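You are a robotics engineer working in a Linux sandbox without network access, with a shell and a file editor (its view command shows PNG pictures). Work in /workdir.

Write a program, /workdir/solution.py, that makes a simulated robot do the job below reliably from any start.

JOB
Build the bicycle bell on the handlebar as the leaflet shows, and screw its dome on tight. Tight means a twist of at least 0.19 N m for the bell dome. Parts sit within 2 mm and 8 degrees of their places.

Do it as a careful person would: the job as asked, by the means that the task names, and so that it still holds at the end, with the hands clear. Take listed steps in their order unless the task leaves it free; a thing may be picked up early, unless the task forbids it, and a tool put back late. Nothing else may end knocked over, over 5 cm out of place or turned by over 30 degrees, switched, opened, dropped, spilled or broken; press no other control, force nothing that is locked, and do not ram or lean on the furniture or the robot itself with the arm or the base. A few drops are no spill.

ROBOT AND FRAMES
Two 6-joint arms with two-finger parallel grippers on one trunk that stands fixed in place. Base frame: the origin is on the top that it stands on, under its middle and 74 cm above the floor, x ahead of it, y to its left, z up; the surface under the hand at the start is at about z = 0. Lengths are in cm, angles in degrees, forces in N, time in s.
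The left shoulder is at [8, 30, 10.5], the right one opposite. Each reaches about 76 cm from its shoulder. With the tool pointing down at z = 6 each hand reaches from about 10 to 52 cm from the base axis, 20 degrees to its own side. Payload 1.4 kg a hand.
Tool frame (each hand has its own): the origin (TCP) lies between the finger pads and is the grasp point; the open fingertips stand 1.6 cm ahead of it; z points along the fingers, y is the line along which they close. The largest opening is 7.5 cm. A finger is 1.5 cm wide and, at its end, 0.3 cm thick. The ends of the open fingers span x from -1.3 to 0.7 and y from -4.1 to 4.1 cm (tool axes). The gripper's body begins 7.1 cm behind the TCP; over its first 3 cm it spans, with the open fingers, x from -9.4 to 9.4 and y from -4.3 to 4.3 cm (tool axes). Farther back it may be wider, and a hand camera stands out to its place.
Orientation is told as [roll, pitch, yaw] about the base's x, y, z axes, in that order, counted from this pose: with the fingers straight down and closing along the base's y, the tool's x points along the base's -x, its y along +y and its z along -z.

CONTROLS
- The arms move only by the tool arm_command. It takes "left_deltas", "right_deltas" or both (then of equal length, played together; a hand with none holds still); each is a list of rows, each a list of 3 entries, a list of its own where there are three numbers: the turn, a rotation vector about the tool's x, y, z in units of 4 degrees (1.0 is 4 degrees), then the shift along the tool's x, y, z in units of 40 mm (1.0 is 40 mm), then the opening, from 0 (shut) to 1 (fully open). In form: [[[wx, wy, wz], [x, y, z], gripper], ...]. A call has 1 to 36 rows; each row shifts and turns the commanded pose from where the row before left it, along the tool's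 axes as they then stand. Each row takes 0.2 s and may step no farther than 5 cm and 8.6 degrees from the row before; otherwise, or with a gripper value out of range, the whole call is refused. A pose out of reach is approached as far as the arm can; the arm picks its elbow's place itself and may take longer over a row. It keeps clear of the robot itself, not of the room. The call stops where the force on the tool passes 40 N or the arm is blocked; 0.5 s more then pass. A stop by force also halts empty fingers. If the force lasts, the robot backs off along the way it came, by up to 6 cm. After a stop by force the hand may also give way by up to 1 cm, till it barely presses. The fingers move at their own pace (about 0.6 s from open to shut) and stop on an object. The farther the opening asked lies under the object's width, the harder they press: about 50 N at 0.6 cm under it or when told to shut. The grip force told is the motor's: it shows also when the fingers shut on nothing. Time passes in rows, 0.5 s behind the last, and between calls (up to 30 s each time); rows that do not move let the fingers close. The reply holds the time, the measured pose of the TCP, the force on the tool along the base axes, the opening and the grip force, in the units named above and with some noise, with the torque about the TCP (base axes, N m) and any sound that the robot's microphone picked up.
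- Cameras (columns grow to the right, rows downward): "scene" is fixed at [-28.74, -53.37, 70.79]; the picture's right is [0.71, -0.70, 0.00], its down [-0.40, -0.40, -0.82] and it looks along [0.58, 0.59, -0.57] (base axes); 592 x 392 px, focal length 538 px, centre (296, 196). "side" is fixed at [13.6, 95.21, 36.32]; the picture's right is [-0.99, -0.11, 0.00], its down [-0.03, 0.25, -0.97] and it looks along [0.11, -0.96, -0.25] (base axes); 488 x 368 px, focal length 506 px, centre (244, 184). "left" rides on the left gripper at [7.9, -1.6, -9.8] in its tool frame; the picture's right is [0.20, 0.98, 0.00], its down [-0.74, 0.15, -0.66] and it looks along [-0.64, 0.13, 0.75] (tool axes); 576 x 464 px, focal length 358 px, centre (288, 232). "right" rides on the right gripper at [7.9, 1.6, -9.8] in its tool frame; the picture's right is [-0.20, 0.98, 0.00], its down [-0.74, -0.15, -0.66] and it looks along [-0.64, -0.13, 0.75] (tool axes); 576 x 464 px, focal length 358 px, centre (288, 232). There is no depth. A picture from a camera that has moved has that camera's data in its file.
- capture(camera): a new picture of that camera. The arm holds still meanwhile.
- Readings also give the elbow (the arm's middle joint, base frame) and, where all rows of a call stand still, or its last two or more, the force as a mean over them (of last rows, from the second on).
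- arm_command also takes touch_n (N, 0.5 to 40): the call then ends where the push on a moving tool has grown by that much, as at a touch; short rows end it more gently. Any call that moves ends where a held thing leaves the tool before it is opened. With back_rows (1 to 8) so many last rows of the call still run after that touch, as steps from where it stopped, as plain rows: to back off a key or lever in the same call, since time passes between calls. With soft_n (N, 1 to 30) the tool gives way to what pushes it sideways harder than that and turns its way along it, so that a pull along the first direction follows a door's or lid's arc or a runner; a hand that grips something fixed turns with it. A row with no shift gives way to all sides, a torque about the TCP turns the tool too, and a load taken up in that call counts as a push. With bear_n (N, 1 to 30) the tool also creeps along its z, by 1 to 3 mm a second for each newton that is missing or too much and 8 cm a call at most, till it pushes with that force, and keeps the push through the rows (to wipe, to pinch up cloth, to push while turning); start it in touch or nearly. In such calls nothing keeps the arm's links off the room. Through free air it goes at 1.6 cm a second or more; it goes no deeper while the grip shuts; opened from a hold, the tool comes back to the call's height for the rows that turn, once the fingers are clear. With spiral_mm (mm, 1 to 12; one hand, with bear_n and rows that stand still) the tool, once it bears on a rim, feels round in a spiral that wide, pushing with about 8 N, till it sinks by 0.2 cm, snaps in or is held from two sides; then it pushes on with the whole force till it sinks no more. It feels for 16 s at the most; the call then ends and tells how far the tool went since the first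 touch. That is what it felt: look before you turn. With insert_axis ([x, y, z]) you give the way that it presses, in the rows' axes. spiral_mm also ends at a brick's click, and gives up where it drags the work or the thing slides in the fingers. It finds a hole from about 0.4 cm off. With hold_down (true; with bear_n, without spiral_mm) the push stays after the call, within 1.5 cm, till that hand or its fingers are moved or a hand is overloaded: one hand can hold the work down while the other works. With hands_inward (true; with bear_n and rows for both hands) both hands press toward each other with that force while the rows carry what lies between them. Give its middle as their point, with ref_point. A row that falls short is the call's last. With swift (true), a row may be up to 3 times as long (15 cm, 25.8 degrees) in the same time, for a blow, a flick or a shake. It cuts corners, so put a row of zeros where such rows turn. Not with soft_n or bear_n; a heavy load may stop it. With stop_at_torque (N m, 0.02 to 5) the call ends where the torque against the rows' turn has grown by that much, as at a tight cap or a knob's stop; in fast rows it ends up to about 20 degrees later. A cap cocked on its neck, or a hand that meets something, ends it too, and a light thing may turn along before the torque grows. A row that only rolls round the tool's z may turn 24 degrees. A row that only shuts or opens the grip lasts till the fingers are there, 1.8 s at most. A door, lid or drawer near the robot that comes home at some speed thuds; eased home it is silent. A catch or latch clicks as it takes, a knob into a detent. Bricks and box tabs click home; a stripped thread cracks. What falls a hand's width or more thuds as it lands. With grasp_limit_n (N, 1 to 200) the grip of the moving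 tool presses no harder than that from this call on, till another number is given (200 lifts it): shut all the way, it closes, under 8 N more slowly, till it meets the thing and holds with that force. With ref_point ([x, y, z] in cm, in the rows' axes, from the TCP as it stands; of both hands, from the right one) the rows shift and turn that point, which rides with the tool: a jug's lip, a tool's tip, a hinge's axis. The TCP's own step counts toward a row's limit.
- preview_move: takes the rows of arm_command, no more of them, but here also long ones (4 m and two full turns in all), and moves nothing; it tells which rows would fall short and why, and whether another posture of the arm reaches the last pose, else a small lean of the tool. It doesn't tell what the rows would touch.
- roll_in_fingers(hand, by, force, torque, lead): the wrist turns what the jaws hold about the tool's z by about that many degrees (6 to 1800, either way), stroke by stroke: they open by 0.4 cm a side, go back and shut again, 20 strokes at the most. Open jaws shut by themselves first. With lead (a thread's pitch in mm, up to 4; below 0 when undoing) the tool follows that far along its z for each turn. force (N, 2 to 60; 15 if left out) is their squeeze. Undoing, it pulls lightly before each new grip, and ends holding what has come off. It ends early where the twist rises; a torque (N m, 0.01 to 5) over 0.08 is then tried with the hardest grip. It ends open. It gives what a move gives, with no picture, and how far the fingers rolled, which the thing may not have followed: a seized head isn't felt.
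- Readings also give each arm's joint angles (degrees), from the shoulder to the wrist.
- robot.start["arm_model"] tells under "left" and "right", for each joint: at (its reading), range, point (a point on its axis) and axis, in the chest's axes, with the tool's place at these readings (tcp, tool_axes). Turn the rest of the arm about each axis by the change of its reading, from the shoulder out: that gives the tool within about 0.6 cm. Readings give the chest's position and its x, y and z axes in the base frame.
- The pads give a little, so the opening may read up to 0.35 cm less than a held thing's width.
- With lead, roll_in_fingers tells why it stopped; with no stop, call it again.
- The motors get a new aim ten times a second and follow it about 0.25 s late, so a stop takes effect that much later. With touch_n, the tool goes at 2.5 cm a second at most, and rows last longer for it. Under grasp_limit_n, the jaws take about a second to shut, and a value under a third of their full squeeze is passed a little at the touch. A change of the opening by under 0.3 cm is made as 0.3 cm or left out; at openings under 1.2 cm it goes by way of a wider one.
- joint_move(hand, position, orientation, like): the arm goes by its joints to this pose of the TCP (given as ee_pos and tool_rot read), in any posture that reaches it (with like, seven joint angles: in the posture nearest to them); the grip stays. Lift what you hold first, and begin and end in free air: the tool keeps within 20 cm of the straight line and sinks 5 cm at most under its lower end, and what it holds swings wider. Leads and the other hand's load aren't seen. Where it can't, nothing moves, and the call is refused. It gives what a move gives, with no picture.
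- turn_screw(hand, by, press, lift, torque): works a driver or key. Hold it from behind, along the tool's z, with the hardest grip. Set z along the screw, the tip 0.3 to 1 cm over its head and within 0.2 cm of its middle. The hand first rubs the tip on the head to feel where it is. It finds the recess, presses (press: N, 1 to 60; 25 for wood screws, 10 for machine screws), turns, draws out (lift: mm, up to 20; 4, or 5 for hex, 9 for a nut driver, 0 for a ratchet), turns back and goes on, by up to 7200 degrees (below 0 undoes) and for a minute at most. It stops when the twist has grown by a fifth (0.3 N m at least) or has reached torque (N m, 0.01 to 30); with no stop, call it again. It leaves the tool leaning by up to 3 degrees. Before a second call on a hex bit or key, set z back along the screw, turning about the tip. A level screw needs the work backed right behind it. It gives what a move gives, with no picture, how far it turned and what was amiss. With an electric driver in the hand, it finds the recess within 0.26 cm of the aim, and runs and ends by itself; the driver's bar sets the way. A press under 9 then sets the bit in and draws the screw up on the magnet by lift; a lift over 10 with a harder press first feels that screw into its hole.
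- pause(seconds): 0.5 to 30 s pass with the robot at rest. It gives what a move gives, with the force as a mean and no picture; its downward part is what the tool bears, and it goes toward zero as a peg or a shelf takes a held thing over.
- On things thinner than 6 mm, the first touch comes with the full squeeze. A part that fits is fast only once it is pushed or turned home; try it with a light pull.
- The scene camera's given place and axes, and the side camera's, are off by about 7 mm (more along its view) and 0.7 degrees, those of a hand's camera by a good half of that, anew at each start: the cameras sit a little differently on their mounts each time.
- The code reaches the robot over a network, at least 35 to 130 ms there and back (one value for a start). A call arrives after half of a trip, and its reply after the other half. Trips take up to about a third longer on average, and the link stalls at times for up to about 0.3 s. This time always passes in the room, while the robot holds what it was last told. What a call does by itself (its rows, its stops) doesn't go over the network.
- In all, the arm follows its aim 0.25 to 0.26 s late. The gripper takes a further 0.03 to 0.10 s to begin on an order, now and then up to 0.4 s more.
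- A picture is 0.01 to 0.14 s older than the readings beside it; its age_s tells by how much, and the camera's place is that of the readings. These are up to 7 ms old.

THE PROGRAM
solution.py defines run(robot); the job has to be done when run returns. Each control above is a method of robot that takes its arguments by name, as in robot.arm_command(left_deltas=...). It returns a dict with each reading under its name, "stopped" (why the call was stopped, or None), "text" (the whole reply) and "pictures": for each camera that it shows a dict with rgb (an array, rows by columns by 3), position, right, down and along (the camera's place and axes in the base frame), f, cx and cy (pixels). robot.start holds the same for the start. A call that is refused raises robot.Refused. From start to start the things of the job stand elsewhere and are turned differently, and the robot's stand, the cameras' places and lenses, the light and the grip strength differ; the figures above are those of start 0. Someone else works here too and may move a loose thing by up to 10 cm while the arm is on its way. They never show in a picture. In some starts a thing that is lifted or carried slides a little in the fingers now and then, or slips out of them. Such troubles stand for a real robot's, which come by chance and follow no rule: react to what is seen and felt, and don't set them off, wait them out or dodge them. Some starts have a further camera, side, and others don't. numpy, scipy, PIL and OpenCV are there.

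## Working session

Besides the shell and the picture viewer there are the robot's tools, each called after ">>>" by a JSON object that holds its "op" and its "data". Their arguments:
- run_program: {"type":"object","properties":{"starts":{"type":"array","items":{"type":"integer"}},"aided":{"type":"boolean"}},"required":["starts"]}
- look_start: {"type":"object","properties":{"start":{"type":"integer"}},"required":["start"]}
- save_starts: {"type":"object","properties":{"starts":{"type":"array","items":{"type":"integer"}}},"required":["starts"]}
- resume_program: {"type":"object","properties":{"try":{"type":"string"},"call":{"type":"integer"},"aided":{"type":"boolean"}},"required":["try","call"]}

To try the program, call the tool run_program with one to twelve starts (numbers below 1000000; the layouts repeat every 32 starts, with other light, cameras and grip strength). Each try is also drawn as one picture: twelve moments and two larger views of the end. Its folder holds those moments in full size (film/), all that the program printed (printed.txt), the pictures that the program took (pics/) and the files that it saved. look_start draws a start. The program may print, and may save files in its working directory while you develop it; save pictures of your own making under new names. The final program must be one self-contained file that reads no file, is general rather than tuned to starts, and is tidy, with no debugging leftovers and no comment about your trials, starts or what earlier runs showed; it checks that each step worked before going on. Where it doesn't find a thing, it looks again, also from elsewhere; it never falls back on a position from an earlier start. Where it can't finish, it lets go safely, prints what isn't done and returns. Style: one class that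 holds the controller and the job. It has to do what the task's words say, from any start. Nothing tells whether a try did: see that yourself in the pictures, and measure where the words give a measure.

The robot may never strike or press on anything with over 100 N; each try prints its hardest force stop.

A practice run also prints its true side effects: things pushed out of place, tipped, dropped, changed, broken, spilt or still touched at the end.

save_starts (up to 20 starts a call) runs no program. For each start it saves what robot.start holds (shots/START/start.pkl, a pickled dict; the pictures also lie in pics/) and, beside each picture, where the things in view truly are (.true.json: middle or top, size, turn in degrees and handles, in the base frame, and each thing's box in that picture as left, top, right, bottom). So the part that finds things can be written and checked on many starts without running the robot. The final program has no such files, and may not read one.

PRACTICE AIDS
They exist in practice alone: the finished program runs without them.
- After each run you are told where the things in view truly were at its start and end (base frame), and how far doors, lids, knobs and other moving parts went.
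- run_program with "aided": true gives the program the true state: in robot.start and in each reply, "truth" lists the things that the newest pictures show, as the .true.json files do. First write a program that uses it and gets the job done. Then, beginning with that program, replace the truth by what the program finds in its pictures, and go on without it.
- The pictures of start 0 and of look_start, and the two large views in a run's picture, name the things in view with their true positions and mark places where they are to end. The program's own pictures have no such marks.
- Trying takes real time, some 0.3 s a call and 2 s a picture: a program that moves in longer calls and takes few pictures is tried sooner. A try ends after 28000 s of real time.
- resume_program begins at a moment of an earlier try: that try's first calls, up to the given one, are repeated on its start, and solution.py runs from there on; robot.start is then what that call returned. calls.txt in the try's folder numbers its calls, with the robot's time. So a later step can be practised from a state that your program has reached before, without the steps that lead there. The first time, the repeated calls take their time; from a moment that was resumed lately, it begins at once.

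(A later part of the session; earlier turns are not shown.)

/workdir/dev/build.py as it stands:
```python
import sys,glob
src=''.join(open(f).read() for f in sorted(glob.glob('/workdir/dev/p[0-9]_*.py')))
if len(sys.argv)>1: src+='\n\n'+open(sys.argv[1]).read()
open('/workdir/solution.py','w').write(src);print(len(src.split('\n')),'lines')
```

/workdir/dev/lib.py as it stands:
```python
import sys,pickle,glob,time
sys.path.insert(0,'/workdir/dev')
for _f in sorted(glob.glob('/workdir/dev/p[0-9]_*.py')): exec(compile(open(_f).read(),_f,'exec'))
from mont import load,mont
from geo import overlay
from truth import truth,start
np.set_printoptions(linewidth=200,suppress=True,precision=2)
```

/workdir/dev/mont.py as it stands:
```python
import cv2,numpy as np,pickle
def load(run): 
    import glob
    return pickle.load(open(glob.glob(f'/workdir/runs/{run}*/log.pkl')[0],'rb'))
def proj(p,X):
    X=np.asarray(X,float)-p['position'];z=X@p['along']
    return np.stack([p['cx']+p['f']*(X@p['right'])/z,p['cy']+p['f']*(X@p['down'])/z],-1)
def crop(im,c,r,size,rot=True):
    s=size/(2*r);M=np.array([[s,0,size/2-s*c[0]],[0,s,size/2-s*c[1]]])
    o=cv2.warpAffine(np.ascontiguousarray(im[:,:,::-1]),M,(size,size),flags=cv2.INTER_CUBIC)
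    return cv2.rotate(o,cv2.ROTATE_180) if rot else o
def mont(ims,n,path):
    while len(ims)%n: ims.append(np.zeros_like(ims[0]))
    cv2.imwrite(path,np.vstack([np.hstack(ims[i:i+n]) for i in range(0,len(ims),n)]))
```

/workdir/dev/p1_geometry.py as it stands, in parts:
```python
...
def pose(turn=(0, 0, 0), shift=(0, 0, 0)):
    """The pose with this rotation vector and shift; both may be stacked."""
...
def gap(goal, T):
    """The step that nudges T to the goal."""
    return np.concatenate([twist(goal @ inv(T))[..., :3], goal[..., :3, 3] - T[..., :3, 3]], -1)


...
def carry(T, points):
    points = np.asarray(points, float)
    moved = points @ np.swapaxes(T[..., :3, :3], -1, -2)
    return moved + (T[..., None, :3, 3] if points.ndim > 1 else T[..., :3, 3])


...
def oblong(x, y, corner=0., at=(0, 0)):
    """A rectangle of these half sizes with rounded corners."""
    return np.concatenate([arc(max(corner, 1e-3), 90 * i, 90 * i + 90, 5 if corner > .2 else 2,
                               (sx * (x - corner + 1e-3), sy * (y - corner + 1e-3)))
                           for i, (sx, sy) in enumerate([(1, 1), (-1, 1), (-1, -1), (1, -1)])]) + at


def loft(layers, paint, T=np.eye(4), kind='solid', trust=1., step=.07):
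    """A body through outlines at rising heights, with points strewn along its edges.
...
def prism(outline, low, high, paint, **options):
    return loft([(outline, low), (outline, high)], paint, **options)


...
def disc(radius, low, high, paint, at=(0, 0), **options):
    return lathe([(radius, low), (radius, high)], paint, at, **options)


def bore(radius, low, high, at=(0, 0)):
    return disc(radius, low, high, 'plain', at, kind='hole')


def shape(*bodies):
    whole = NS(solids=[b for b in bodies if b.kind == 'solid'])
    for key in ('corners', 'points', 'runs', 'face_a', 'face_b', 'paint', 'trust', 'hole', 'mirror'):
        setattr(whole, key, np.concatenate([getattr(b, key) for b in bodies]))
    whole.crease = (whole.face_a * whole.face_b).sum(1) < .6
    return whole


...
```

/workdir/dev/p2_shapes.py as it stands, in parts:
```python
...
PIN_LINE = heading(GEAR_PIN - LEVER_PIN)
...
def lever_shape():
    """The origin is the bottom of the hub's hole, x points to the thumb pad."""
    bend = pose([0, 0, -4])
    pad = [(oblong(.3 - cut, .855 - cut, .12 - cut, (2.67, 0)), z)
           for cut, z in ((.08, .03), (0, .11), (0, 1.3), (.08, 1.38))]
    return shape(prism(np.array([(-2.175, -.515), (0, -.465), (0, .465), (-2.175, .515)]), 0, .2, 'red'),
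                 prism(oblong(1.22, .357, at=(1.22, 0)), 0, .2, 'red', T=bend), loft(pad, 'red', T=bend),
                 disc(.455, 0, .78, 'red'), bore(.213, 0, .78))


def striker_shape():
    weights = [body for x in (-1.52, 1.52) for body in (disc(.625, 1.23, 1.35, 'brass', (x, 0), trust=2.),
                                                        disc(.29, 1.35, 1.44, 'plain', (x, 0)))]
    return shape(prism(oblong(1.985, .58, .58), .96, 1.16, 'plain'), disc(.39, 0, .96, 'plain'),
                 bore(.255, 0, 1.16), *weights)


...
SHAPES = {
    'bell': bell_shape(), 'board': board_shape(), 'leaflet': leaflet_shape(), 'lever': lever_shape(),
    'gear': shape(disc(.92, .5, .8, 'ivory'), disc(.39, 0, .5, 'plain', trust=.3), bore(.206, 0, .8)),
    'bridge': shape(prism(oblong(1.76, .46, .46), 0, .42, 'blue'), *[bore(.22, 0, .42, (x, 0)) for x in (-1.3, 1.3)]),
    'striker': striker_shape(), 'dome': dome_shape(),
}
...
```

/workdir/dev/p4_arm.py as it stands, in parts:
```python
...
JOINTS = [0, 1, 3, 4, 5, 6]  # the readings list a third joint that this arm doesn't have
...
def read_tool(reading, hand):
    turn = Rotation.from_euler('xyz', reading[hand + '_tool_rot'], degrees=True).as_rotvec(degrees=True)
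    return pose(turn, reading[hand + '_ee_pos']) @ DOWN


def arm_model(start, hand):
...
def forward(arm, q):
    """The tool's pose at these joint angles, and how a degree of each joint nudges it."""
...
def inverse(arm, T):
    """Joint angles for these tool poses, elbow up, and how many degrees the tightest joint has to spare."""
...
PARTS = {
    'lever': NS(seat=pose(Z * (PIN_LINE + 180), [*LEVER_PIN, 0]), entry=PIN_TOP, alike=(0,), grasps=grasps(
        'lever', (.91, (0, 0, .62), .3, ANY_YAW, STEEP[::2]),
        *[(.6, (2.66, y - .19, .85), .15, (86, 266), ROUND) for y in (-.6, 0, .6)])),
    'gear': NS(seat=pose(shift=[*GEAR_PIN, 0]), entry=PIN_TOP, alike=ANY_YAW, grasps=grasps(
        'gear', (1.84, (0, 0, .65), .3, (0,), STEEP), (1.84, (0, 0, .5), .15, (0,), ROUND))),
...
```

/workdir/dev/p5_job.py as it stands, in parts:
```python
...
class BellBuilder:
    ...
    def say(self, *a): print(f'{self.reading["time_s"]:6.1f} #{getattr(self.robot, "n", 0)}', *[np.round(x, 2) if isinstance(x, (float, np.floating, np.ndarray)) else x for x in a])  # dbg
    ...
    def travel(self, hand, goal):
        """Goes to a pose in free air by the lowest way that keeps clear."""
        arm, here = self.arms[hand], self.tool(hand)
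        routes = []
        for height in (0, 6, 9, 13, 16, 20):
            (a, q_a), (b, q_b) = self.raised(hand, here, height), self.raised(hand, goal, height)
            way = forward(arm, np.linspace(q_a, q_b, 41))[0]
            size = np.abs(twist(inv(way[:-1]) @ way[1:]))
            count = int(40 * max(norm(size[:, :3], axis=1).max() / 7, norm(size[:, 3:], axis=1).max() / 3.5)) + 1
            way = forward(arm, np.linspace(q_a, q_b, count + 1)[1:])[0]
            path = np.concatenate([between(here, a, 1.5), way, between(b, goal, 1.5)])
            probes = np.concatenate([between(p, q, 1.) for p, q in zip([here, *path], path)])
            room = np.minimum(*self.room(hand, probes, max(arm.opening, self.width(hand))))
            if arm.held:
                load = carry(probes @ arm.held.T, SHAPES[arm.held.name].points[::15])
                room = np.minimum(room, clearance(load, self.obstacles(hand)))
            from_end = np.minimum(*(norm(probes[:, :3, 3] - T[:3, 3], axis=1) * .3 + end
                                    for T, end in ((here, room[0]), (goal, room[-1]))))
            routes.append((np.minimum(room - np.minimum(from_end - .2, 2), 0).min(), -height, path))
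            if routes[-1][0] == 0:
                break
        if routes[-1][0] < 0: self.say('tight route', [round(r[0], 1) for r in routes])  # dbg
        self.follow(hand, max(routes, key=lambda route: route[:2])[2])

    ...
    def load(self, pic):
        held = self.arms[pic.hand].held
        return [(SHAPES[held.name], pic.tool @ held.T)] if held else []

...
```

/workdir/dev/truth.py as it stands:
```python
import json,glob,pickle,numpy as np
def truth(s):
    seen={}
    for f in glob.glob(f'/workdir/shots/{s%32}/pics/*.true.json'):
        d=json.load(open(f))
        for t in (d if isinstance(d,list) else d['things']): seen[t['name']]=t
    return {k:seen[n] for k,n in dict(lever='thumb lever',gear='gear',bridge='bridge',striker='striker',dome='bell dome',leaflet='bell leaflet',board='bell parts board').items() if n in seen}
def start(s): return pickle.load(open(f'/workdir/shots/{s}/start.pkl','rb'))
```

View /workdir/start0/pics/000_scene.png

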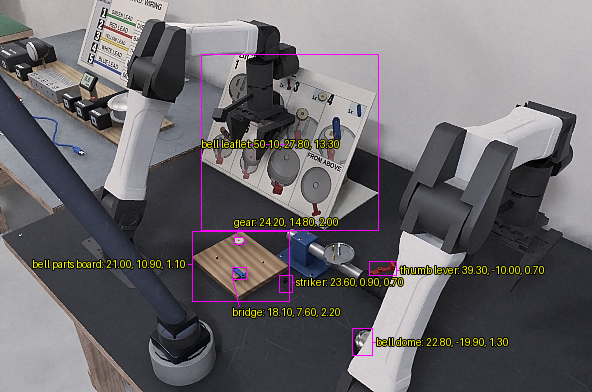

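```bash
cd /workdir/dev; cat > w1.py <<'E'
from lib import *
import matplotlib; matplotlib.use('Agg'); import matplotlib.pyplot as plt
E
python -c "import matplotlib" 2>&1; cat > w1.py <<'E'
from lib import *
for s in (43,34,59):
    st,C=pickle.load(open(f'/workdir/runs/015_start{s}/calls.pkl','rb'))
    h='right';arm=arm_model(st,h)
    cmd=read_tool(st,h);Q=[];QC=[];P=[];PC=[];F=[]
    for n,kw,o in C:
        if n!='arm_command': continue
        if h+'_deltas' in kw:
            for r in kw[h+'_deltas']: cmd=cmd@pose(np.array(r[0])*4,np.array(r[1])*4)
        if o['stopped']: cmd=read_tool(o,h)
        P.append(read_tool(o,h));PC.append(cmd);Q.append(np.array(o[h+'_joint angles'])[JOINTS]);F.append(o[h+'_force']+o[h+'_wrist_torque'])
    P,PC,Q,F=[np.array(x[-131:]) for x in (P,PC,Q,F)]
    q,_=inverse(arm,P);qc,_=inverse(arm,PC)
    pickle.dump((P,PC,q,qc,F,forward(arm,q)[1]),open(f'walk{s}.pkl','wb'))
    print(s,q[0],Q[0],'cmd-meas',gap(PC,P).mean(0),gap(PC,P).std(0),'joint',(qc-q).mean(0),(qc-q).std(0))
    if s==43:
        for i in range(45): print(qc[i]-qc[0],q[i]-qc[0],F[i][:3])
E
python w1.py
```

```text
Traceback (most recent call last):
  File "<string>", line 1, in <module>
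    import matplotlib
ModuleNotFoundError: No module named 'matplotlib'
43 [46.45 31.04 56.52 87.58 89.26 28.88] [46.5 30.9 56.7 87.4 89.3 28.9] cmd-meas [-11.4    9.46   0.22   4.39   4.37   5.69] [5.71 4.58 0.3  2.7  2.7  2.96] joint [ -0.15  26.63 -50.52  32.84   0.37   0.28] [ 0.34  8.85 17.3  10.94  0.44  0.54]
[0. 0. 0. 0. 0. 0.] [-0.44 -3.15  4.58 -3.73 -0.56 -0.22] [-2.5 -2.2 -1.7]
[ 0.09  0.71 -0.95  0.78  0.04  0.02] [-0.13 -3.2   4.94 -3.99 -0.47 -0.21] [ 0.5 -0.5  1. ]
[ 0.12  1.44 -1.98  1.61  0.07  0.04] [ 0.13 -3.02  5.25 -3.71 -0.08  0.06] [-1.8 -1.9 -1.3]
[ 0.05  2.11 -2.97  2.3   0.02 -0.04] [ 0.08 -3.07  5.23 -3.82 -0.21  0.01] [-0.1 -0.8 -0.5]
[-0.4   1.55 -1.88  2.17 -0.01 -0.5 ] [-0.22 -3.17  6.09 -3.91 -0.27 -0.37] [ 1.3  1.2 -0.1]
[-0.35  2.31 -3.21  3.02 -0.02 -0.45] [-0.18 -3.06  6.01 -3.79 -0.23 -0.33] [-0.4  0.2 -0.5]
[-0.27  3.36 -5.04  4.05 -0.04 -0.36] [-0.08 -3.06  5.7  -3.84 -0.25 -0.24] [-2.6 -1.  -1. ]
[-0.31  4.2  -6.52  5.   -0.05 -0.4 ] [-0.13 -3.    5.56 -3.78 -0.25 -0.29] [-0.3 -0.4 -1.4]
[-0.34  4.72 -7.25  5.53 -0.06 -0.43] [-0.12 -3.1   5.76 -3.96 -0.2  -0.28] [-0.4 -0.3  0.1]
[-0.26  5.38 -8.21  6.17 -0.09 -0.34] [ 0.08 -3.    5.92 -3.81 -0.09 -0.37] [-1.3 -1.5 -1. ]
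[-0.25  6.27 -9.86  7.18 -0.13 -0.27] [-0.11 -3.07  6.   -3.92 -0.27 -0.36] [-0.7 -0.8 -1. ]
[ -0.22   7.18 -11.53   8.21  -0.14  -0.22] [-0.11 -3.07  6.   -3.92 -0.27 -0.36] [-0.8  0.  -0.7]
[ -0.72   8.87 -15.35  10.61  -0.14  -0.7 ] [-0.11 -3.07  6.   -3.92 -0.27 -0.36] [-0.5 -1.4 -0.8]
[ -0.72  10.26 -17.93  12.09  -0.15  -0.67] [-0.19 -2.95  5.99 -3.89 -0.23 -0.34] [-2.  -2.  -1.5]
[ -0.62  18.61 -34.86  20.91  -0.17  -0.57] [-0.1  -2.88  5.86 -3.83 -0.23 -0.35] [-0.2 -0.6 -0.9]
[ -0.8   21.79 -40.66  23.52  -0.2   -0.7 ] [-0.19 -1.72  4.78 -3.77 -0.19 -0.33] [-1.5 -0.4 -1.1]
[ -1.11  22.73 -42.94  25.1   -0.2   -1.01] [-0.48 -1.71  4.9  -3.81 -0.25 -0.63] [ 0.   0.5 -0.2]
[ -0.97  18.09 -32.88  19.93  -0.22  -0.87] [-0.47 -1.73  4.93 -3.82 -0.25 -0.62] [-0.3  0.3  1.2]
[ -0.9   14.7  -26.42  16.53  -0.28  -0.74] [-0.44 -1.84  5.2  -3.75 -0.26 -0.58] [0.1 1.4 0.9]
[ -0.66  12.43 -21.83  14.37  -0.3   -0.5 ] [-0.14 -1.75  5.08 -3.6  -0.21 -0.48] [-0.6 -1.  -0.2]
[ -0.61  19.91 -36.85  22.63  -0.27  -0.47] [-0.31 -1.91  5.34 -3.84 -0.25 -0.55] [ 0.6  0.  -0.1]
[ -0.53  22.18 -41.68  25.3   -0.29  -0.37] [-0.26 -1.96  5.4  -3.84 -0.25 -0.5 ] [0.6 0.4 0.7]
[ -1.12  25.61 -49.68  28.4   -0.4   -0.76] [-0.6  -1.87  5.26 -3.79 -0.27 -0.84] [0.5 0.2 0.8]
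[ -0.98   9.31 -15.57  12.04  -0.31  -0.74] [-0.61 -1.88  5.28 -3.8  -0.27 -0.75] [0.2 0.  0.5]
[ -0.85   7.6  -12.4   10.35  -0.36  -0.57] [-0.37 -2.01  5.45 -3.92 -0.22 -0.71] [0.9 1.4 1.4]
[ -0.81   8.01 -13.8   10.84  -0.44  -0.41] [-0.46 -2.05  5.54 -3.75 -0.22 -0.69] [0.6 0.1 0. ]
[ -0.51   9.67 -16.42  13.    -0.39  -0.2 ] [-0.45 -2.03  5.5  -3.74 -0.22 -0.68] [0.4 0.2 0.8]
[ -0.53  33.45 -65.89  37.7   -0.5   -0.08] [-0.47 -2.03  5.5  -3.74 -0.22 -0.7 ] [-0.2  0.1 -0.6]
[ -0.43  33.33 -65.67  37.82  -0.52   0.03] [-0.42 -2.38  5.87 -3.68 -0.48 -0.45] [-1.4 -0.6 -0.9]
[ -0.35  33.23 -65.43  37.87  -0.48   0.08] [-0.48 -2.43  5.91 -3.81 -0.52 -0.41] [0.  0.8 0.1]
[ -0.41  32.87 -65.2   38.21  -0.43  -0.03] [-0.57 -2.52  5.86 -3.8  -0.56 -0.5 ] [1.5 0.5 0.4]
[ -0.31  32.78 -64.96  38.27  -0.39   0.03] [-0.6  -2.55  5.93 -3.84 -0.57 -0.53] [0.2 0.5 0.2]
[ -0.26  32.68 -64.71  38.35  -0.34   0.03] [-0.6  -2.55  5.93 -3.84 -0.57 -0.53] [ 0.5 -0.7 -0.1]
[ -0.14  32.56 -64.44  38.4   -0.29   0.1 ] [-0.44 -2.67  5.92 -3.84 -0.6  -0.38] [1.5 0.5 0.6]
[ -0.06  32.48 -64.19  38.44  -0.24   0.14] [-0.49 -2.56  5.81 -3.7  -0.56 -0.42] [ 0.5  0.1 -0.4]
[ -0.06  32.26 -63.53  38.2   -0.19   0.1 ] [-0.49 -2.56  5.81 -3.7  -0.56 -0.42] [0.2 0.3 0. ]
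[  0.07  32.19 -63.33  38.25  -0.15   0.19] [-0.35 -2.63  5.83 -3.75 -0.5  -0.18] [ 0.3  0.1 -0.4]
[  0.44  32.22 -63.32  38.41  -0.16   0.5 ] [-0.03 -2.88  5.96 -3.77 -0.52  0.13] [1.4 0.4 0.4]
[  0.68  32.06 -63.09  38.56  -0.14   0.68] [ 0.26 -3.19  6.41 -3.75 -0.6   0.42] [-0.3  0.2 -0.3]
[  0.54  31.92 -62.68  38.45  -0.07   0.48] [ 0.26 -3.19  6.45 -3.77 -0.6   0.42] [ 1.   0.5 -0.1]
[  0.41  31.82 -62.4   38.44   0.     0.29] [ 0.05 -3.24  6.57 -3.88 -0.48  0.22] [0.6 0.9 0.5]
[  0.4   31.7  -61.95  38.27   0.03   0.23] [ 0.24 -3.13  6.32 -3.7  -0.4   0.1 ] [ 0.6  0.4 -0.4]
[  0.36  31.64 -61.68  38.2    0.05   0.2 ] [ 0.11 -3.17  6.47 -3.72 -0.45  0.07] [-0.7 -1.1 -1.3]
[  0.33  31.54 -61.39  38.15   0.08   0.15] [ 0.19 -3.21  6.48 -3.77 -0.39  0.15] [ 0.5 -0.1 -0.2]
[  0.24  31.52 -61.2   38.13   0.11   0.04] [ 0.19 -3.21  6.48 -3.77 -0.39  0.15] [-0.4  1.1 -0.9]
34 [40.91 25.52 68.16 85.33 88.35 21.72] [40.9 25.6 68.  85.4 88.3 21.7] cmd-meas [-0.06 -0.16 -0.01  0.    0.02  0.04] [0.27 0.33 0.17 0.08 0.09 0.15] joint [ 0.09 -0.02 -0.1   0.03  0.15  0.09] [0.14 0.39 0.34 0.33 0.17 0.18]
59 [35.27 15.79 79.55 81.97 87.68 16.88] [35.3 15.8 79.5 82.  87.7 16.9] cmd-meas [-0.21 -0.01 -0.14 -0.05  0.02 -0.08] [0.17 0.25 0.21 0.09 0.09 0.13] joint [ 0.14 -0.    0.19 -0.08  0.18  0.27] [0.13 0.29 0.22 0.22 0.1  0.22]
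```

```bash
cd /workdir/dev; cat > w2.py <<'E'
from lib import *
P,PC,q,qc,F,J=pickle.load(open('walk34.pkl','rb'))
for i in range(50): print(qc[i]-qc[0],q[i]-qc[0],qc[i]-q[i],F[i][:3])
print(J[0])
st,C=pickle.load(open(f'/workdir/runs/015_start43/calls.pkl','rb'))
print(C[-120][2]['text'])
E
python w2.py
```

```text
[0. 0. 0. 0. 0. 0.] [-0.24 -0.64  0.72 -0.4  -0.11 -0.05] [ 0.24  0.64 -0.72  0.4   0.11  0.05] [-1.1 -1.5 -1.2]
[ 0.18 -0.19 -0.11  0.09  0.18  0.18] [-0.1  -0.35  0.02 -0.03 -0.2   0.09] [ 0.28  0.17 -0.13  0.12  0.38  0.09] [-1.8 -2.1 -0.5]
[ 0.34 -0.43 -0.07  0.11  0.38  0.33] [ 0.09 -0.45  0.25 -0.27  0.06  0.17] [ 0.25  0.03 -0.32  0.38  0.32  0.15] [2.  1.6 0.8]
[ 0.41 -0.65  0.    0.09  0.53  0.41] [ 0.04 -0.35  0.16 -0.09 -0.02  0.13] [ 0.37 -0.3  -0.15  0.18  0.55  0.28] [ 0.5  0.2 -0.6]
[ 0.01 -1.7   1.31 -0.37  0.68  0.02] [-0.26 -1.09  0.76 -0.06  0.24  0.03] [ 0.26 -0.61  0.55 -0.31  0.44 -0.01] [2.6 1.8 0.8]
[ 0.2  -1.79  1.2  -0.34  0.79  0.18] [-0.09 -1.51  1.32 -0.24  0.15  0.1 ] [ 0.29 -0.28 -0.12 -0.1   0.64  0.08] [ 1.1 -0.2 -0.1]
[ 0.42 -1.6   0.69 -0.2   0.93  0.39] [ 0.21 -1.49  1.06 -0.22  0.68  0.39] [ 0.21 -0.11 -0.37  0.02  0.25  0.  ] [ 0.1 -0.2 -0.3]
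[ 0.45 -1.56  0.41 -0.09  0.95  0.42] [ 0.23 -1.47  0.53  0.02  0.57  0.31] [ 0.22 -0.1  -0.12 -0.11  0.38  0.11] [-0.5 -1.4 -1.5]
[ 0.47 -1.7   0.68 -0.3   0.99  0.46] [ 0.3  -1.53  0.64 -0.35  0.59  0.37] [ 0.18 -0.17  0.04  0.05  0.4   0.08] [1.  0.6 1.3]
[ 0.61 -1.78  0.88 -0.43  1.04  0.61] [ 0.32 -1.46  0.56 -0.2   0.64  0.39] [ 0.3  -0.31  0.32 -0.23  0.39  0.22] [ 0.5  0.8 -0.2]
[ 0.72 -1.77  0.75 -0.35  1.07  0.73] [ 0.45 -1.49  0.61 -0.22  0.65  0.53] [ 0.26 -0.28  0.14 -0.13  0.42  0.19] [ 0.9 -0.2 -0.2]
[ 0.77 -1.78  0.66 -0.29  1.1   0.79] [ 0.44 -1.49  0.48 -0.1   0.65  0.52] [ 0.32 -0.29  0.18 -0.18  0.45  0.27] [-0.3  0.1 -0.3]
[ 0.23 -1.5  -0.53  0.59  1.1   0.27] [ 0.35 -1.53 -0.65  0.39  0.81  0.32] [-0.12  0.03  0.12  0.2   0.29 -0.05] [2.8 1.5 1.1]
[ 0.29 -1.37 -0.59  0.61  1.1   0.36] [ 0.26 -1.53 -0.54  0.37  0.78  0.33] [ 0.03  0.16 -0.04  0.24  0.32  0.03] [0.3 0.4 0.3]
[ 0.53  0.12 -3.51  2.13  1.11  0.62] [ 0.31 -0.69 -2.64  1.32  0.8   0.38] [ 0.22  0.81 -0.87  0.81  0.31  0.24] [-2.1 -0.3 -0.9]
[ 0.44  0.49 -3.21  1.59  1.1   0.54] [ 0.18  0.08 -3.07  1.66  0.63  0.46] [ 0.25  0.41 -0.14 -0.07  0.47  0.08] [-2.1 -2.5 -1.4]
[ 0.12  0.01 -2.49  1.37  1.12  0.2 ] [ 0.16  0.07 -2.79  1.34  0.76  0.43] [-0.04 -0.06  0.3   0.03  0.36 -0.24] [1.5 0.6 0.7]
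[ 0.31 -0.01 -1.81  0.72  1.13  0.35] [ 0.22  0.17 -1.85  0.93  0.72  0.4 ] [ 0.09 -0.18  0.04 -0.21  0.42 -0.05] [-0.1  1.2  0.4]
[ 0.41 -0.35 -1.39  0.54  1.15  0.44] [ 0.21  0.12 -1.79  0.92  0.72  0.39] [ 0.19 -0.47  0.4  -0.39  0.43  0.05] [1.  1.2 1. ]
[ 0.68 -0.79 -0.71  0.19  1.17  0.71] [ 0.42 -0.46 -0.85  0.46  0.76  0.5 ] [ 0.26 -0.34  0.13 -0.27  0.41  0.21] [0.9 1.4 0.7]
[ 0.74 -1.01 -0.5   0.11  1.18  0.78] [ 0.51 -0.72 -0.61  0.48  0.76  0.59] [ 0.23 -0.3   0.1  -0.37  0.42  0.19] [0.3 0.  1.3]
[ 0.8  -1.13 -0.5   0.12  1.19  0.86] [ 0.51 -0.76 -0.55  0.46  0.76  0.58] [ 0.29 -0.37  0.06 -0.34  0.43  0.27] [-0.3  0.  -0.6]
[ 0.18 -1.08 -0.34 -0.17  1.17  0.25] [ 0.16 -0.85 -0.45  0.11  0.68  0.33] [ 0.02 -0.23  0.11 -0.28  0.49 -0.08] [1.9 2.1 0.7]
[ 0.27 -1.13 -0.48  0.01  1.19  0.33] [ 0.25 -0.79 -0.46  0.18  0.74  0.43] [ 0.01 -0.34 -0.02 -0.18  0.45 -0.1 ] [ 0.6 -0.1 -0.1]
[ 0.37 -1.48  0.13 -0.31  1.2   0.43] [ 0.3  -1.16  0.05 -0.18  0.72  0.38] [ 0.07 -0.32  0.09 -0.13  0.48  0.05] [1.2 0.8 0.8]
[ 0.46 -1.56  0.16 -0.26  1.22  0.53] [ 0.37 -1.09 -0.06 -0.01  0.78  0.44] [ 0.09 -0.46  0.22 -0.25  0.44  0.08] [0.2 0.7 1.2]
[ 0.74 -1.54  0.09 -0.24  1.23  0.82] [ 0.46 -1.05 -0.1  -0.01  0.78  0.54] [ 0.27 -0.49  0.19 -0.22  0.45  0.28] [0.4 0.4 0.5]
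[ 0.73 -1.57  0.1  -0.24  1.23  0.82] [ 0.51 -1.06 -0.09 -0.02  0.78  0.58] [ 0.22 -0.52  0.19 -0.22  0.45  0.24] [0.5 0.  1.1]
[ 0.77 -1.67  0.15 -0.22  1.23  0.88] [ 0.51 -1.09 -0.03 -0.03  0.78  0.58] [ 0.26 -0.58  0.18 -0.19  0.45  0.3 ] [0.3 0.5 0.4]
[ 0.81 -1.76  0.19 -0.19  1.23  0.93] [ 0.46 -1.3  -0.05  0.06  0.73  0.73] [ 0.35 -0.46  0.24 -0.25  0.5   0.2 ] [-0.3  2.1 -0.4]
[ 0.65 -2.17  0.36  0.04  1.24  0.74] [ 0.5  -1.8   0.25 -0.15  0.79  0.77] [ 0.15 -0.37  0.12  0.19  0.44 -0.03] [ 0.6 -0.4  0.9]
[ 0.69 -2.12  0.33  0.1   1.24  0.76] [ 0.5  -2.07  0.62 -0.24  0.79  0.77] [ 0.19 -0.04 -0.28  0.34  0.44 -0.01] [1.3 1.2 0.4]
[ 0.65 -2.02  0.23  0.18  1.23  0.69] [ 0.5  -2.07  0.62 -0.24  0.79  0.77] [ 0.14  0.05 -0.39  0.43  0.44 -0.08] [1.  0.2 0.3]
[ 0.7  -1.89  0.05  0.31  1.23  0.72] [ 0.5  -2.07  0.62 -0.24  0.79  0.77] [ 0.2   0.18 -0.57  0.56  0.44 -0.06] [ 0.5 -0.3  0.3]
[ 0.74 -1.78 -0.06  0.39  1.23  0.73] [ 0.69 -2.03  0.77 -0.14  1.    0.86] [ 0.05  0.25 -0.82  0.53  0.23 -0.13] [-1.7 -2.3 -0.8]
[ 0.69 -0.84 -1.81  1.23  1.18  0.68] [ 0.63 -1.35 -1.46  0.92  0.87  0.8 ] [ 0.06  0.51 -0.36  0.31  0.31 -0.12] [-1.1 -1.3 -1.3]
[ 0.75 -0.98 -1.3   0.97  1.17  0.73] [ 0.66 -1.39 -1.41  0.72  0.95  0.82] [ 0.08  0.41  0.11  0.25  0.22 -0.1 ] [-0.4  0.4 -0.3]
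[ 1.1  -1.53  0.04  0.33  1.15  1.08] [ 0.81 -1.44  0.24  0.29  0.9   0.99] [ 0.29 -0.09 -0.2   0.04  0.25  0.09] [0.4 1.4 1.9]
[ 1.35 -1.83  0.26  0.33  1.13  1.32] [ 1.09 -1.83  0.43  0.27  0.89  1.26] [ 0.27  0.   -0.16  0.06  0.24  0.06] [ 1.8 -0.6 -0.1]
[ 1.17 -1.52 -0.35  0.6   1.1   1.13] [ 1.06 -1.81  0.21  0.25  0.88  1.24] [ 0.11  0.29 -0.56  0.36  0.22 -0.1 ] [ 0.  -0.5 -0.7]
[ 0.99 -1.5  -0.4   0.65  1.07  0.94] [ 0.97 -1.81  0.18  0.27  0.88  1.24] [ 0.02  0.31 -0.58  0.37  0.19 -0.3 ] [-0.6  0.5 -1. ]
[ 0.96 -1.12 -1.07  0.94  1.05  0.89] [ 0.99 -1.7  -0.59  0.53  0.95  1.26] [-0.03  0.58 -0.47  0.41  0.11 -0.36] [-0.3  0.1 -0.3]
[ 0.91 -1.08 -0.93  0.86  1.02  0.81] [ 1.01 -1.77 -0.5   0.38  0.89  1.28] [-0.1   0.69 -0.43  0.48  0.13 -0.46] [-0.3 -0.1 -0.1]
[ 0.83 -1.06 -0.84  0.87  1.    0.7 ] [ 1.05 -1.57 -0.52  0.65  0.9   0.82] [-0.22  0.51 -0.32  0.22  0.09 -0.12] [-2.6 -2.9 -0.3]
[ 0.68 -1.17 -0.44  0.61  0.97  0.63] [ 0.86 -1.59 -0.52  0.45  0.89  0.83] [-0.18  0.42  0.09  0.16  0.08 -0.2 ] [ 0.4 -0.7 -0.5]
[ 0.6  -1.23 -0.22  0.53  0.94  0.59] [ 0.79 -1.59 -0.31  0.46  0.9   0.76] [-0.18  0.36  0.08  0.07  0.04 -0.17] [0.5 0.1 0.7]
[ 0.54 -1.4   0.1   0.41  0.92  0.56] [ 0.78 -1.6  -0.21  0.46  0.86  0.75] [-0.24  0.2   0.31 -0.06  0.06 -0.19] [ 0.2  0.  -0.6]
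[ 0.51 -1.51  0.4   0.23  0.9   0.56] [ 0.55 -1.47  0.33  0.52  0.78  0.63] [-0.05 -0.04  0.07 -0.28  0.12 -0.08] [-1.8 -1.  -1.1]
[ 0.57 -1.64  1.21 -0.59  0.9   0.64] [ 0.62 -1.6   0.64 -0.07  0.84  0.7 ] [-0.05 -0.05  0.57 -0.52  0.07 -0.06] [ 0.8 -0.6  0.2]
[ 0.57 -1.47  0.81 -0.41  0.89  0.65] [ 0.65 -1.49  0.5   0.09  0.89  0.72] [-0.08  0.02  0.31 -0.5  -0.   -0.07] [0.  1.2 0.1]
[[ 0.   -0.65 -0.65 -0.65 -0.76 -0.01]
 [ 0.    0.76  0.76  0.76 -0.65  0.03]
 [ 1.    0.   -0.   -0.   -0.02 -1.  ]
 [-0.42  0.06 -0.26 -0.32  0.19 -0.03]
 [ 0.43  0.05 -0.22 -0.27 -0.22  0.07]
 [ 0.   -0.57 -0.37  0.06 -0.04  0.  ]]
time_s: 177.5
left_ee_pos: [23.23, 34.4, 14.05]
left_tool_rot: [-1.5, -2.5, 16.1]
left_force: [0.8, -0.5, 0.3]
left_wrist_torque: [-0.01, -0.02, 0.03]
left_gripper_width: 1.0
left_finger_force: 0.0
left_joint angles: [-15.8, -13.1, 0.0, 112.3, 78.4, 88.5, 0.3]
left_elbow: [2.11, 28.89, 36.19]
right_ee_pos: [30.16, -1.01, 15.3]
right_tool_rot: [2.1, -2.9, 18.0]
right_force: [-0.8, 0.0, -0.7]
right_wrist_torque: [0.03, 0.02, 0.01]
right_gripper_width: 0.97
right_finger_force: 0.1
right_joint angles: [46.8, 31.1, 0.0, 57.9, 87.4, 89.6, 28.8]
right_elbow: [16.7, -18.6, 33.08]
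right joints allow a turn about the tool's z of: [90.0, 0.0]
chest position: [-0.0, -0.01, 10.5]
chest axes: [[1.0, 0.0, 0.0], [0.0, 1.0, 0.0], [0.0, 0.0, 1.0]]
```

```bash
cd /workdir/dev; cat > w3.py <<'E'
from lib import *
for s in (34,59):
    P,PC,q,qc,F,J=pickle.load(open(f'walk{s}.pkl','rb'))
    e=qc[1:]-q[:-1];dq=q[1:]-q[:-1];dc=qc[1:]-qc[:-1]
    print(s)
    for j in range(6):
        best=min((np.std(dq[:,j]-g*(np.maximum(e[:,j]-b-w,0)+np.minimum(e[:,j]-b+w,0))-k*dc[:,j]),b,w,g,k) for b in np.arange(-.3,.4,.03) for w in np.arange(0,.7,.04) for g in(.3,.5,.7,.85,1,1.2) for k in (0,.15,.3,.5))
        print(j,np.round(best,2),'std dq',dq[:,j].std().round(2))
    # task space
    E=gap(PC[1:],P[:-1]);D=gap(P[1:],P[:-1]);DC=gap(PC[1:],PC[:-1])
    A=np.c_[E[:,3:],DC[:,3:],np.ones(len(E))];x=np.linalg.lstsq(A,D[:,3:],rcond=None)[0];print(x.T,(D[:,3:]-A@x).std(0)*10)
    small=norm(DC[:,3:],axis=1)<.07;print('small',small.sum(),D[small].std(0)*10,(norm(D[small,3:],axis=1)<.01).mean())
    print(np.round(np.sort(norm(D[small,3:],axis=1))*10,1))
E
python w3.py; python -c "
from truth import *
import json,glob
for f in glob.glob('/workdir/shots/0/*/*scene*.true.json')+glob.glob('/workdir/shots/0/*scene*.true.json'): print(open(f).read()[:2500])" | tr -d ' \n'
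```

```text
34
0 [0.08 0.06 0.24 0.7  0.5 ] std dq 0.15
1 [0.11 0.06 0.52 0.85 0.15] std dq 0.32
2 [ 0.2  -0.06  0.36  0.7   0.3 ] std dq 0.54
3 [0.15 0.06 0.32 0.5  0.3 ] std dq 0.25
4 [0.06 0.24 0.24 1.2  0.15] std dq 0.09
5 [0.09 0.09 0.4  1.2  0.5 ] std dq 0.16
[[ 0.53  0.04  0.07  0.3  -0.07  0.02 -0.01]
 [ 0.14  0.36 -0.    0.01  0.31  0.1  -0.01]
 [ 0.35  0.09  0.38 -0.19 -0.07  0.36 -0.02]] [0.53 0.54 0.84]
small 30 [1.46 1.68 1.08 0.48 0.53 0.65] 0.06666666666666667
[0.  0.  0.1 0.1 0.1 0.1 0.2 0.3 0.3 0.3 0.3 0.4 0.4 0.5 0.5 0.5 0.5 0.6 0.6 0.7 0.9 1.  1.  1.1 1.1 1.2 1.4 1.4 1.6 3.5]
59
0 [0.08 0.06 0.16 0.7  0.3 ] std dq 0.16
1 [ 0.1  -0.    0.36  0.85  0.15] std dq 0.3
2 [0.14 0.12 0.24 0.7  0.3 ] std dq 0.47
3 [ 0.11 -0.06  0.16  0.5   0.3 ] std dq 0.23
4 [0.04 0.12 0.08 0.3  0.5 ] std dq 0.05
5 [0.1  0.27 0.28 0.7  0.3 ] std dq 0.18
[[ 0.38 -0.    0.04  0.42  0.06  0.13  0.02]
 [ 0.04  0.26  0.    0.03  0.44  0.03 -0.  ]
 [ 0.2   0.1   0.31 -0.09 -0.06  0.46  0.03]] [0.52 0.47 0.63]
small 34 [0.65 0.98 0.66 0.47 0.41 0.33] 0.23529411764705882
[0.  0.  0.  0.  0.  0.  0.1 0.1 0.1 0.1 0.1 0.1 0.2 0.2 0.2 0.3 0.3 0.3 0.3 0.4 0.5 0.5 0.6 0.6 0.7 0.8 0.9 1.1 1.1 1.1 1.3 1.3 1.5 2. ]
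{"time_s":0.0,"things":[{"name":"thumblever","centre":[39.3,-10.0,0.7],"size":[4.2,4.7,1.4],"yaw":24.0,"tilt":0,"foot_top_z":[0.0,1.4],"box":[369,261,396,275]},{"name":"gear","centre":[24.2,14.8,2.0],"size":[1.9,1.9,0.8],"yaw":-93.0,"tilt":0,"foot_top_z":[1.6,2.4],"box":[234,237,244,244]},{"name":"bridge","centre":[18.1,7.6,2.2],"size":[3.5,0.9,0.5],"yaw":-93.0,"tilt":0,"foot_top_z":[2.0,2.5],"box":[232,267,246,279]},{"name":"striker","centre":[23.6,0.9,0.7],"size":[4.3,1.2,1.4],"yaw":-114.0,"tilt":180,"foot_top_z":[0.0,1.4],"box":[279,275,292,292]},{"name":"belldome","centre":[22.8,-19.9,1.3],"size":[5.8,5.7,2.6],"yaw":95.0,"tilt":0,"foot_top_z":[0.0,2.6],"box":[352,328,372,355]},{"name":"bellleaflet","centre":[50.1,27.8,13.3],"size":[42.0,19.3,26.5],"yaw":-89.0,"tilt":0,"foot_top_z":[0.0,26.5],"box":[201,54,378,230]},{"name":"bellpartsboard","centre":[21.0,10.9,1.1],"size":[15.0,12.4,2.1],"yaw":-93.0,"tilt":0,"foot_top_z":[0.0,2.1],"box":[192,231,289,301]}]}
```

```bash
cd /workdir/dev; cat > w4.py <<'E'
from lib import *
c=carry(PARTS['lever'].seat,SHAPES['lever'].corners);print(c.max(0)-c.min(0),PIN_LINE)
for n in PARTS: c=SHAPES[n].corners;print(n,c.max(0)-c.min(0))
E
python w4.py; cat ../runs/015_start59/printed.txt | head -60; sed -n 1,60p fitshapes.py
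```

```text
[4.72 4.31 1.38] 42.81538921086838
lever [5.19 1.73 1.38]
gear [1.84 1.84 0.8 ]
bridge [3.52 0.92 0.42]
striker [4.29 1.25 1.44]
dome [5.76 5.76 2.6 ]
  26.0 #15 tight route [np.float64(-0.2), np.float64(-0.2), np.float64(-0.2), np.float64(-0.2), np.float64(-0.2), np.float64(-2.4)]
  33.0 #16 tight route [np.float64(-0.1), np.float64(-0.1), np.float64(-0.1), np.float64(-0.1), np.float64(-0.1), np.float64(-2.6)]
  55.1 #28 spotted bridge 0.91 1.0 [ -0.58  -0.59 104.76  15.32   7.03   2.15]
  55.1 #28 spotted striker 0.71 1.0 [ -0.85  -0.66 -73.49  24.31 -13.55   0.15]
  55.1 #28 spotted gear 0.72 1.0 [ 2.13 -0.41  0.77 19.   15.95  1.77]
  55.1 #28 spotted lever 0.78 0.57 [  0.8    0.92  11.79  15.55 -11.03  -0.2 ]
  55.1 #28 spotted dome 0.66 0.73 [  0.15  -0.85   2.56  39.4  -25.4   -0.4 ]
lever right vision z [-0.36  0.6  -0.27  0.6 ] tip [[ 0.73  0.49  0.21  0.13  0.11  0.08  0.07  0.07  0.06]
 [ 0.5  -0.8   1.1   3.3   5.5   8.3  10.5  12.   12.8 ]]
  87.1 #46 tight route [np.float64(-0.2), np.float64(-0.2), np.float64(-0.3), np.float64(-0.4), np.float64(-0.4), np.float64(-2.5)]
gear left vision z [1.95 0.65 1.79 0.57] tip [[ 1.01  0.68  0.43  0.2   0.2   0.18  0.17  0.16  0.15]
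 [ 0.3   1.1   0.4   1.9   2.7   5.7  10.1  11.3  15.  ]]
bridge left vision z [2.14 0.94 2.18 0.94] tip [[ 1.06  0.77  0.54  0.23  0.11  0.1   0.1   0.09  0.08]
 [ 0.2   0.6   1.1  -0.7   2.4   5.3   7.4   8.8  12.  ]]
 135.1 #85 tight route [np.float64(-0.4), np.float64(-0.5), np.float64(-0.5), np.float64(-0.3), np.float64(-0.2), np.float64(-0.2)]
striker left vision z [0.61 0.77 0.59 0.75] tip [[ 0.79  0.52  0.45  0.43  0.43  0.41  0.4   0.4   0.39]
 [ 0.1  -1.1   2.4   5.1   5.    7.    8.2   9.2   9.7 ]]
 151.0 #97 tight route [np.float64(-3.5), np.float64(-2.8), np.float64(-0.6), np.float64(-0.0), np.float64(-0.0), np.float64(-1.9)]
dome right vision z [-0.3   0.53 -0.27  0.53] tip [[ 0.67  0.49  0.18 -0.04 -0.12 -0.13 -0.15 -0.18 -0.18]
 [-0.9   0.3  -0.4   0.6   2.1   3.2   6.2   7.9   8.3 ]]
WALK 116
import sys,pickle
sys.path.insert(0,'/workdir/dev')
for f in('p1_geometry.py','p2_shapes.py','p3_vision.py'): exec(open('/workdir/dev/'+f).read())
from mont import load,mont
from geo import overlay
np.set_printoptions(linewidth=200,suppress=True,precision=2)
def pic_of(l): p=picture(l['pic']);p.rgb=l['pic']['rgb'];return p
def joint(build,par,free,views,reaches,stiff=30):
    for reach in reaches:
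        m=build(par);n=len(free)+6*len(views);H=np.eye(n)*1e-2;g=np.zeros(n);H[:len(free),:len(free)]+=np.eye(len(free))*stiff;tot=[]
        alt=[]
        for k in free:
            for h in(1e-4,-1e-4):
                a=build({**par,k:par[k]+h})
                if a.points.shape==m.points.shape: break
            alt.append((a.points-m.points)/h)
        from scipy.spatial import cKDTree
        tree=cKDTree(m.points)
        for vi,v in enumerate(views):
            e=edges(m,v.T,v.pic,getattr(v,'screens',()));d,w=probe(v.pic,e,reach);k=tree.query(carry(inv(v.T),e.points))[1]
            w=w/(1+(d/(reach*.3))**2)*e.weight
            S=carry(inv(v.pic.T),e.points);G=np.c_[e.normals,-(e.normals*S[:,:2]).sum(1)/S[:,2]]*v.pic.f/S[:,2:]@v.pic.T[:3,:3].T
            J=np.c_[np.array([(G@v.T[:3,:3]*x[k]).sum(1) for x in alt]).reshape(len(free),len(S)).T,np.radians(np.cross(e.points-v.T[:3,3],G)),G]
            ix=np.r_[:len(free),len(free)+6*vi:len(free)+6*vi+6]
            H[np.ix_(ix,ix)]+=J.T@(J*w[:,None]);g[ix]+=J.T@(w*d);tot.append(np.sqrt((w*d*d).sum()/w.sum()))
            H[ix[-6:-3],ix[-6:-3]]+=reach**2*.3
        x=np.linalg.solve(H,g)
        for i,k in enumerate(free): par[k]+=x[i]
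        for vi,v in enumerate(views): v.T=nudged(v.T,x[len(free)+6*vi:][:6])
    print('rms',np.round(tot,2));print({k:round(float(par[k]),3) for k in free})
    return build(par)
def init(m,pic,c,rests,span=50):
    best=[]
    for R in rests:
        for yaw in range(0,360,10):
            T=pose([0,0,yaw])@R;P=carry(T,m.corners);T=shifted(T,c-(P.min(0)+P.max(0))/2)
            best.append(slide(m,T,pic,span,width=3.5))
    best.sort(key=lambda b:-b[0]);out=[]
    for s,T in best[:4]:
        out.append(fit(m,T,pic,[8,8,15,2,2,2],(6,6,4,4,3,3,2,1.5)))
    f=max(out,key=lambda f:f.match);print('init',round(best[0][0],2),round(f.match,2),twist(f.T));return NS(pic=pic,T=f.T)
def ov(m,v,size=320):
    u=edges(m,v.T,v.pic).pixels;return overlay(v.pic,[(u[::2],(0,255,0))],size)
def lever(p):
    B=pose([0,0,p['bend']])
    return shape(prism(np.array([(-p['L'],-p['w0']),(0,-p['w1']),(0,p['w1']),(-p['L'],p['w0'])]),0,p['t'],'red'),
      prism(oblong(p['bl']/2,p['w2'],at=(p['bl']/2,0)),0,p['t'],'red',T=B),disc(p['hr'],0,p['hh'],'red'),bore(p['r'],0,p['hh']),
      loft([(oblong(p['pt']-c,p['pw']-c,.12-c,(p['px'],0)),z) for c,z in((.08,p['p0']),(0,p['p0']+.08),(0,p['ph']-.08),(.08,p['ph']))],'red',T=B))
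def striker(p):
    return shape(prism(oblong(p['L'],p['w'],p['w']),p['z0'],p['z1'],'plain'),disc(p['pr'],0,p['z0'],'plain',trust=.5),bore(p['r'],0,p['z1']),
      *[b for x in(-p['a'],p['a']) for b in(disc(p['wr'],p['z2'],p['z3'],'brass',(x,0),trust=2.),disc(p['rr'],p['z3'],p['z4'],'plain',(x,0)))])
def gear(p): return shape(disc(p['R'],p['z'],.8,'ivory'),bore(p['r'],0,.8),disc(p['pr'],0,p['z'],'plain',trust=.2))
def bridge(p): return shape(prism(oblong(1.3+p['R'],p['R'],p['R']),0,p['h'],'blue'),*[bore(p['r'],0,p['h'],(x,0)) for x in(-1.3,1.3)])
```

View /workdir/runs/015_start59/show0.png

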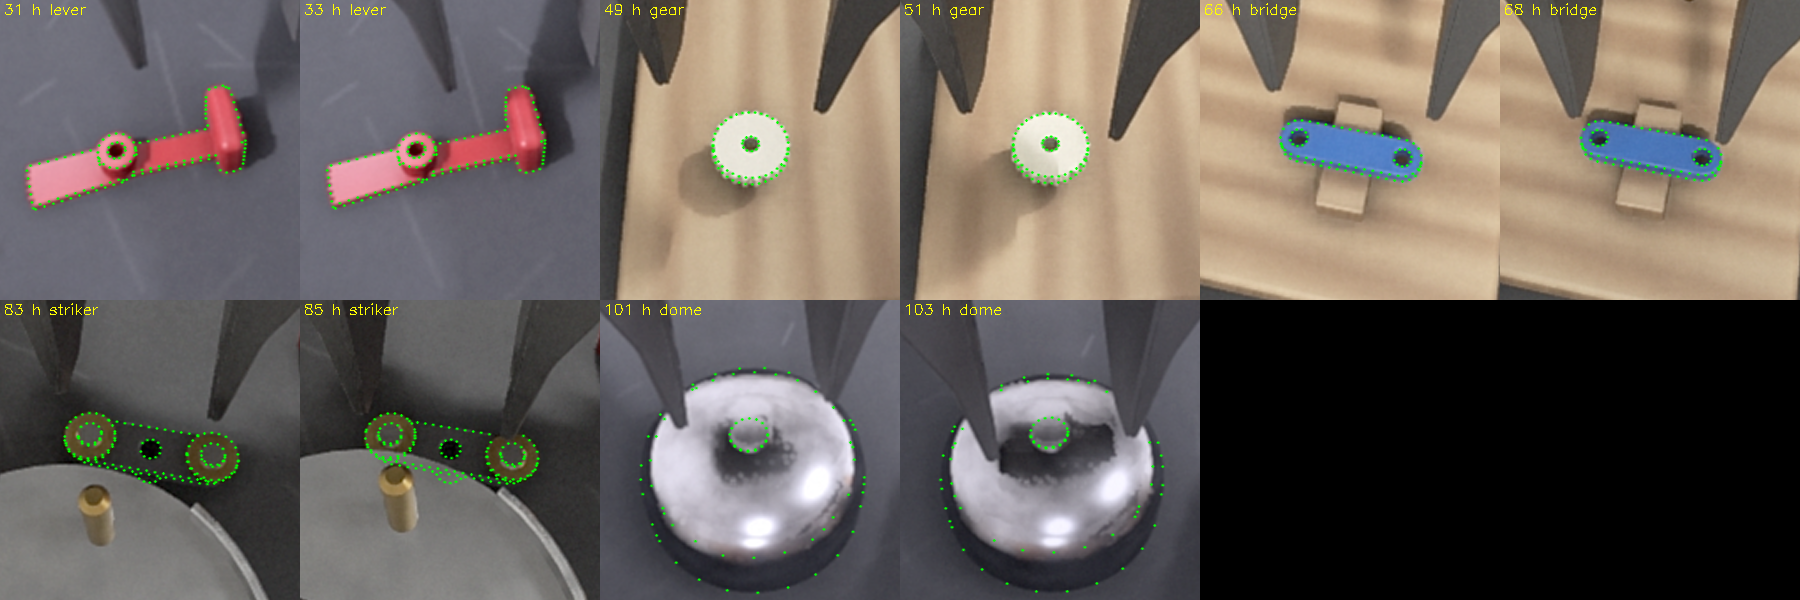

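```bash
cd /workdir/dev; python - <<'E'
import re
s=open('p2_shapes.py').read()
old=s[s.index("    pad = [(oblong(.3 - cut"):s.index("def striker_shape")]
new='''    pad = [(oblong(.294 - cut, .838 - cut, .12 - cut, (2.617, 0)), z)
           for cut, z in ((.08, .03), (0, .11), (0, 1.28), (.08, 1.36))]
    return shape(prism(np.array([(-2.13, -.505), (0, -.456), (0, .456), (-2.13, .505)]), 0, .2, 'red'),
                 prism(oblong(1.2, .35, at=(1.2, 0)), 0, .2, 'red', T=bend), loft(pad, 'red', T=bend),
                 disc(.446, 0, .77, 'red'), bore(.209, 0, .77))


'''
open('p2_shapes.py','w').write(s.replace(old,new))
s=open('p4_arm.py').read()
s=s.replace("(.91, (0, 0, .62)","(.89, (0, 0, .62)").replace("(.6, (2.66, y - .19, .85)","(.59, (2.61, y - .18, .85)")
open('p4_arm.py','w').write(s)
s=open('p5_job.py').read()
s=s.replace("if routes[-1][0] < 0: self.say('tight route', [round(r[0], 1) for r in routes])","if max(r[0] for r in routes) < -.5: self.say('tight route', np.array([r[0] for r in routes]))")
open('p5_job.py','w').write(s)
E
python build.py
```

```text
1074 lines
```

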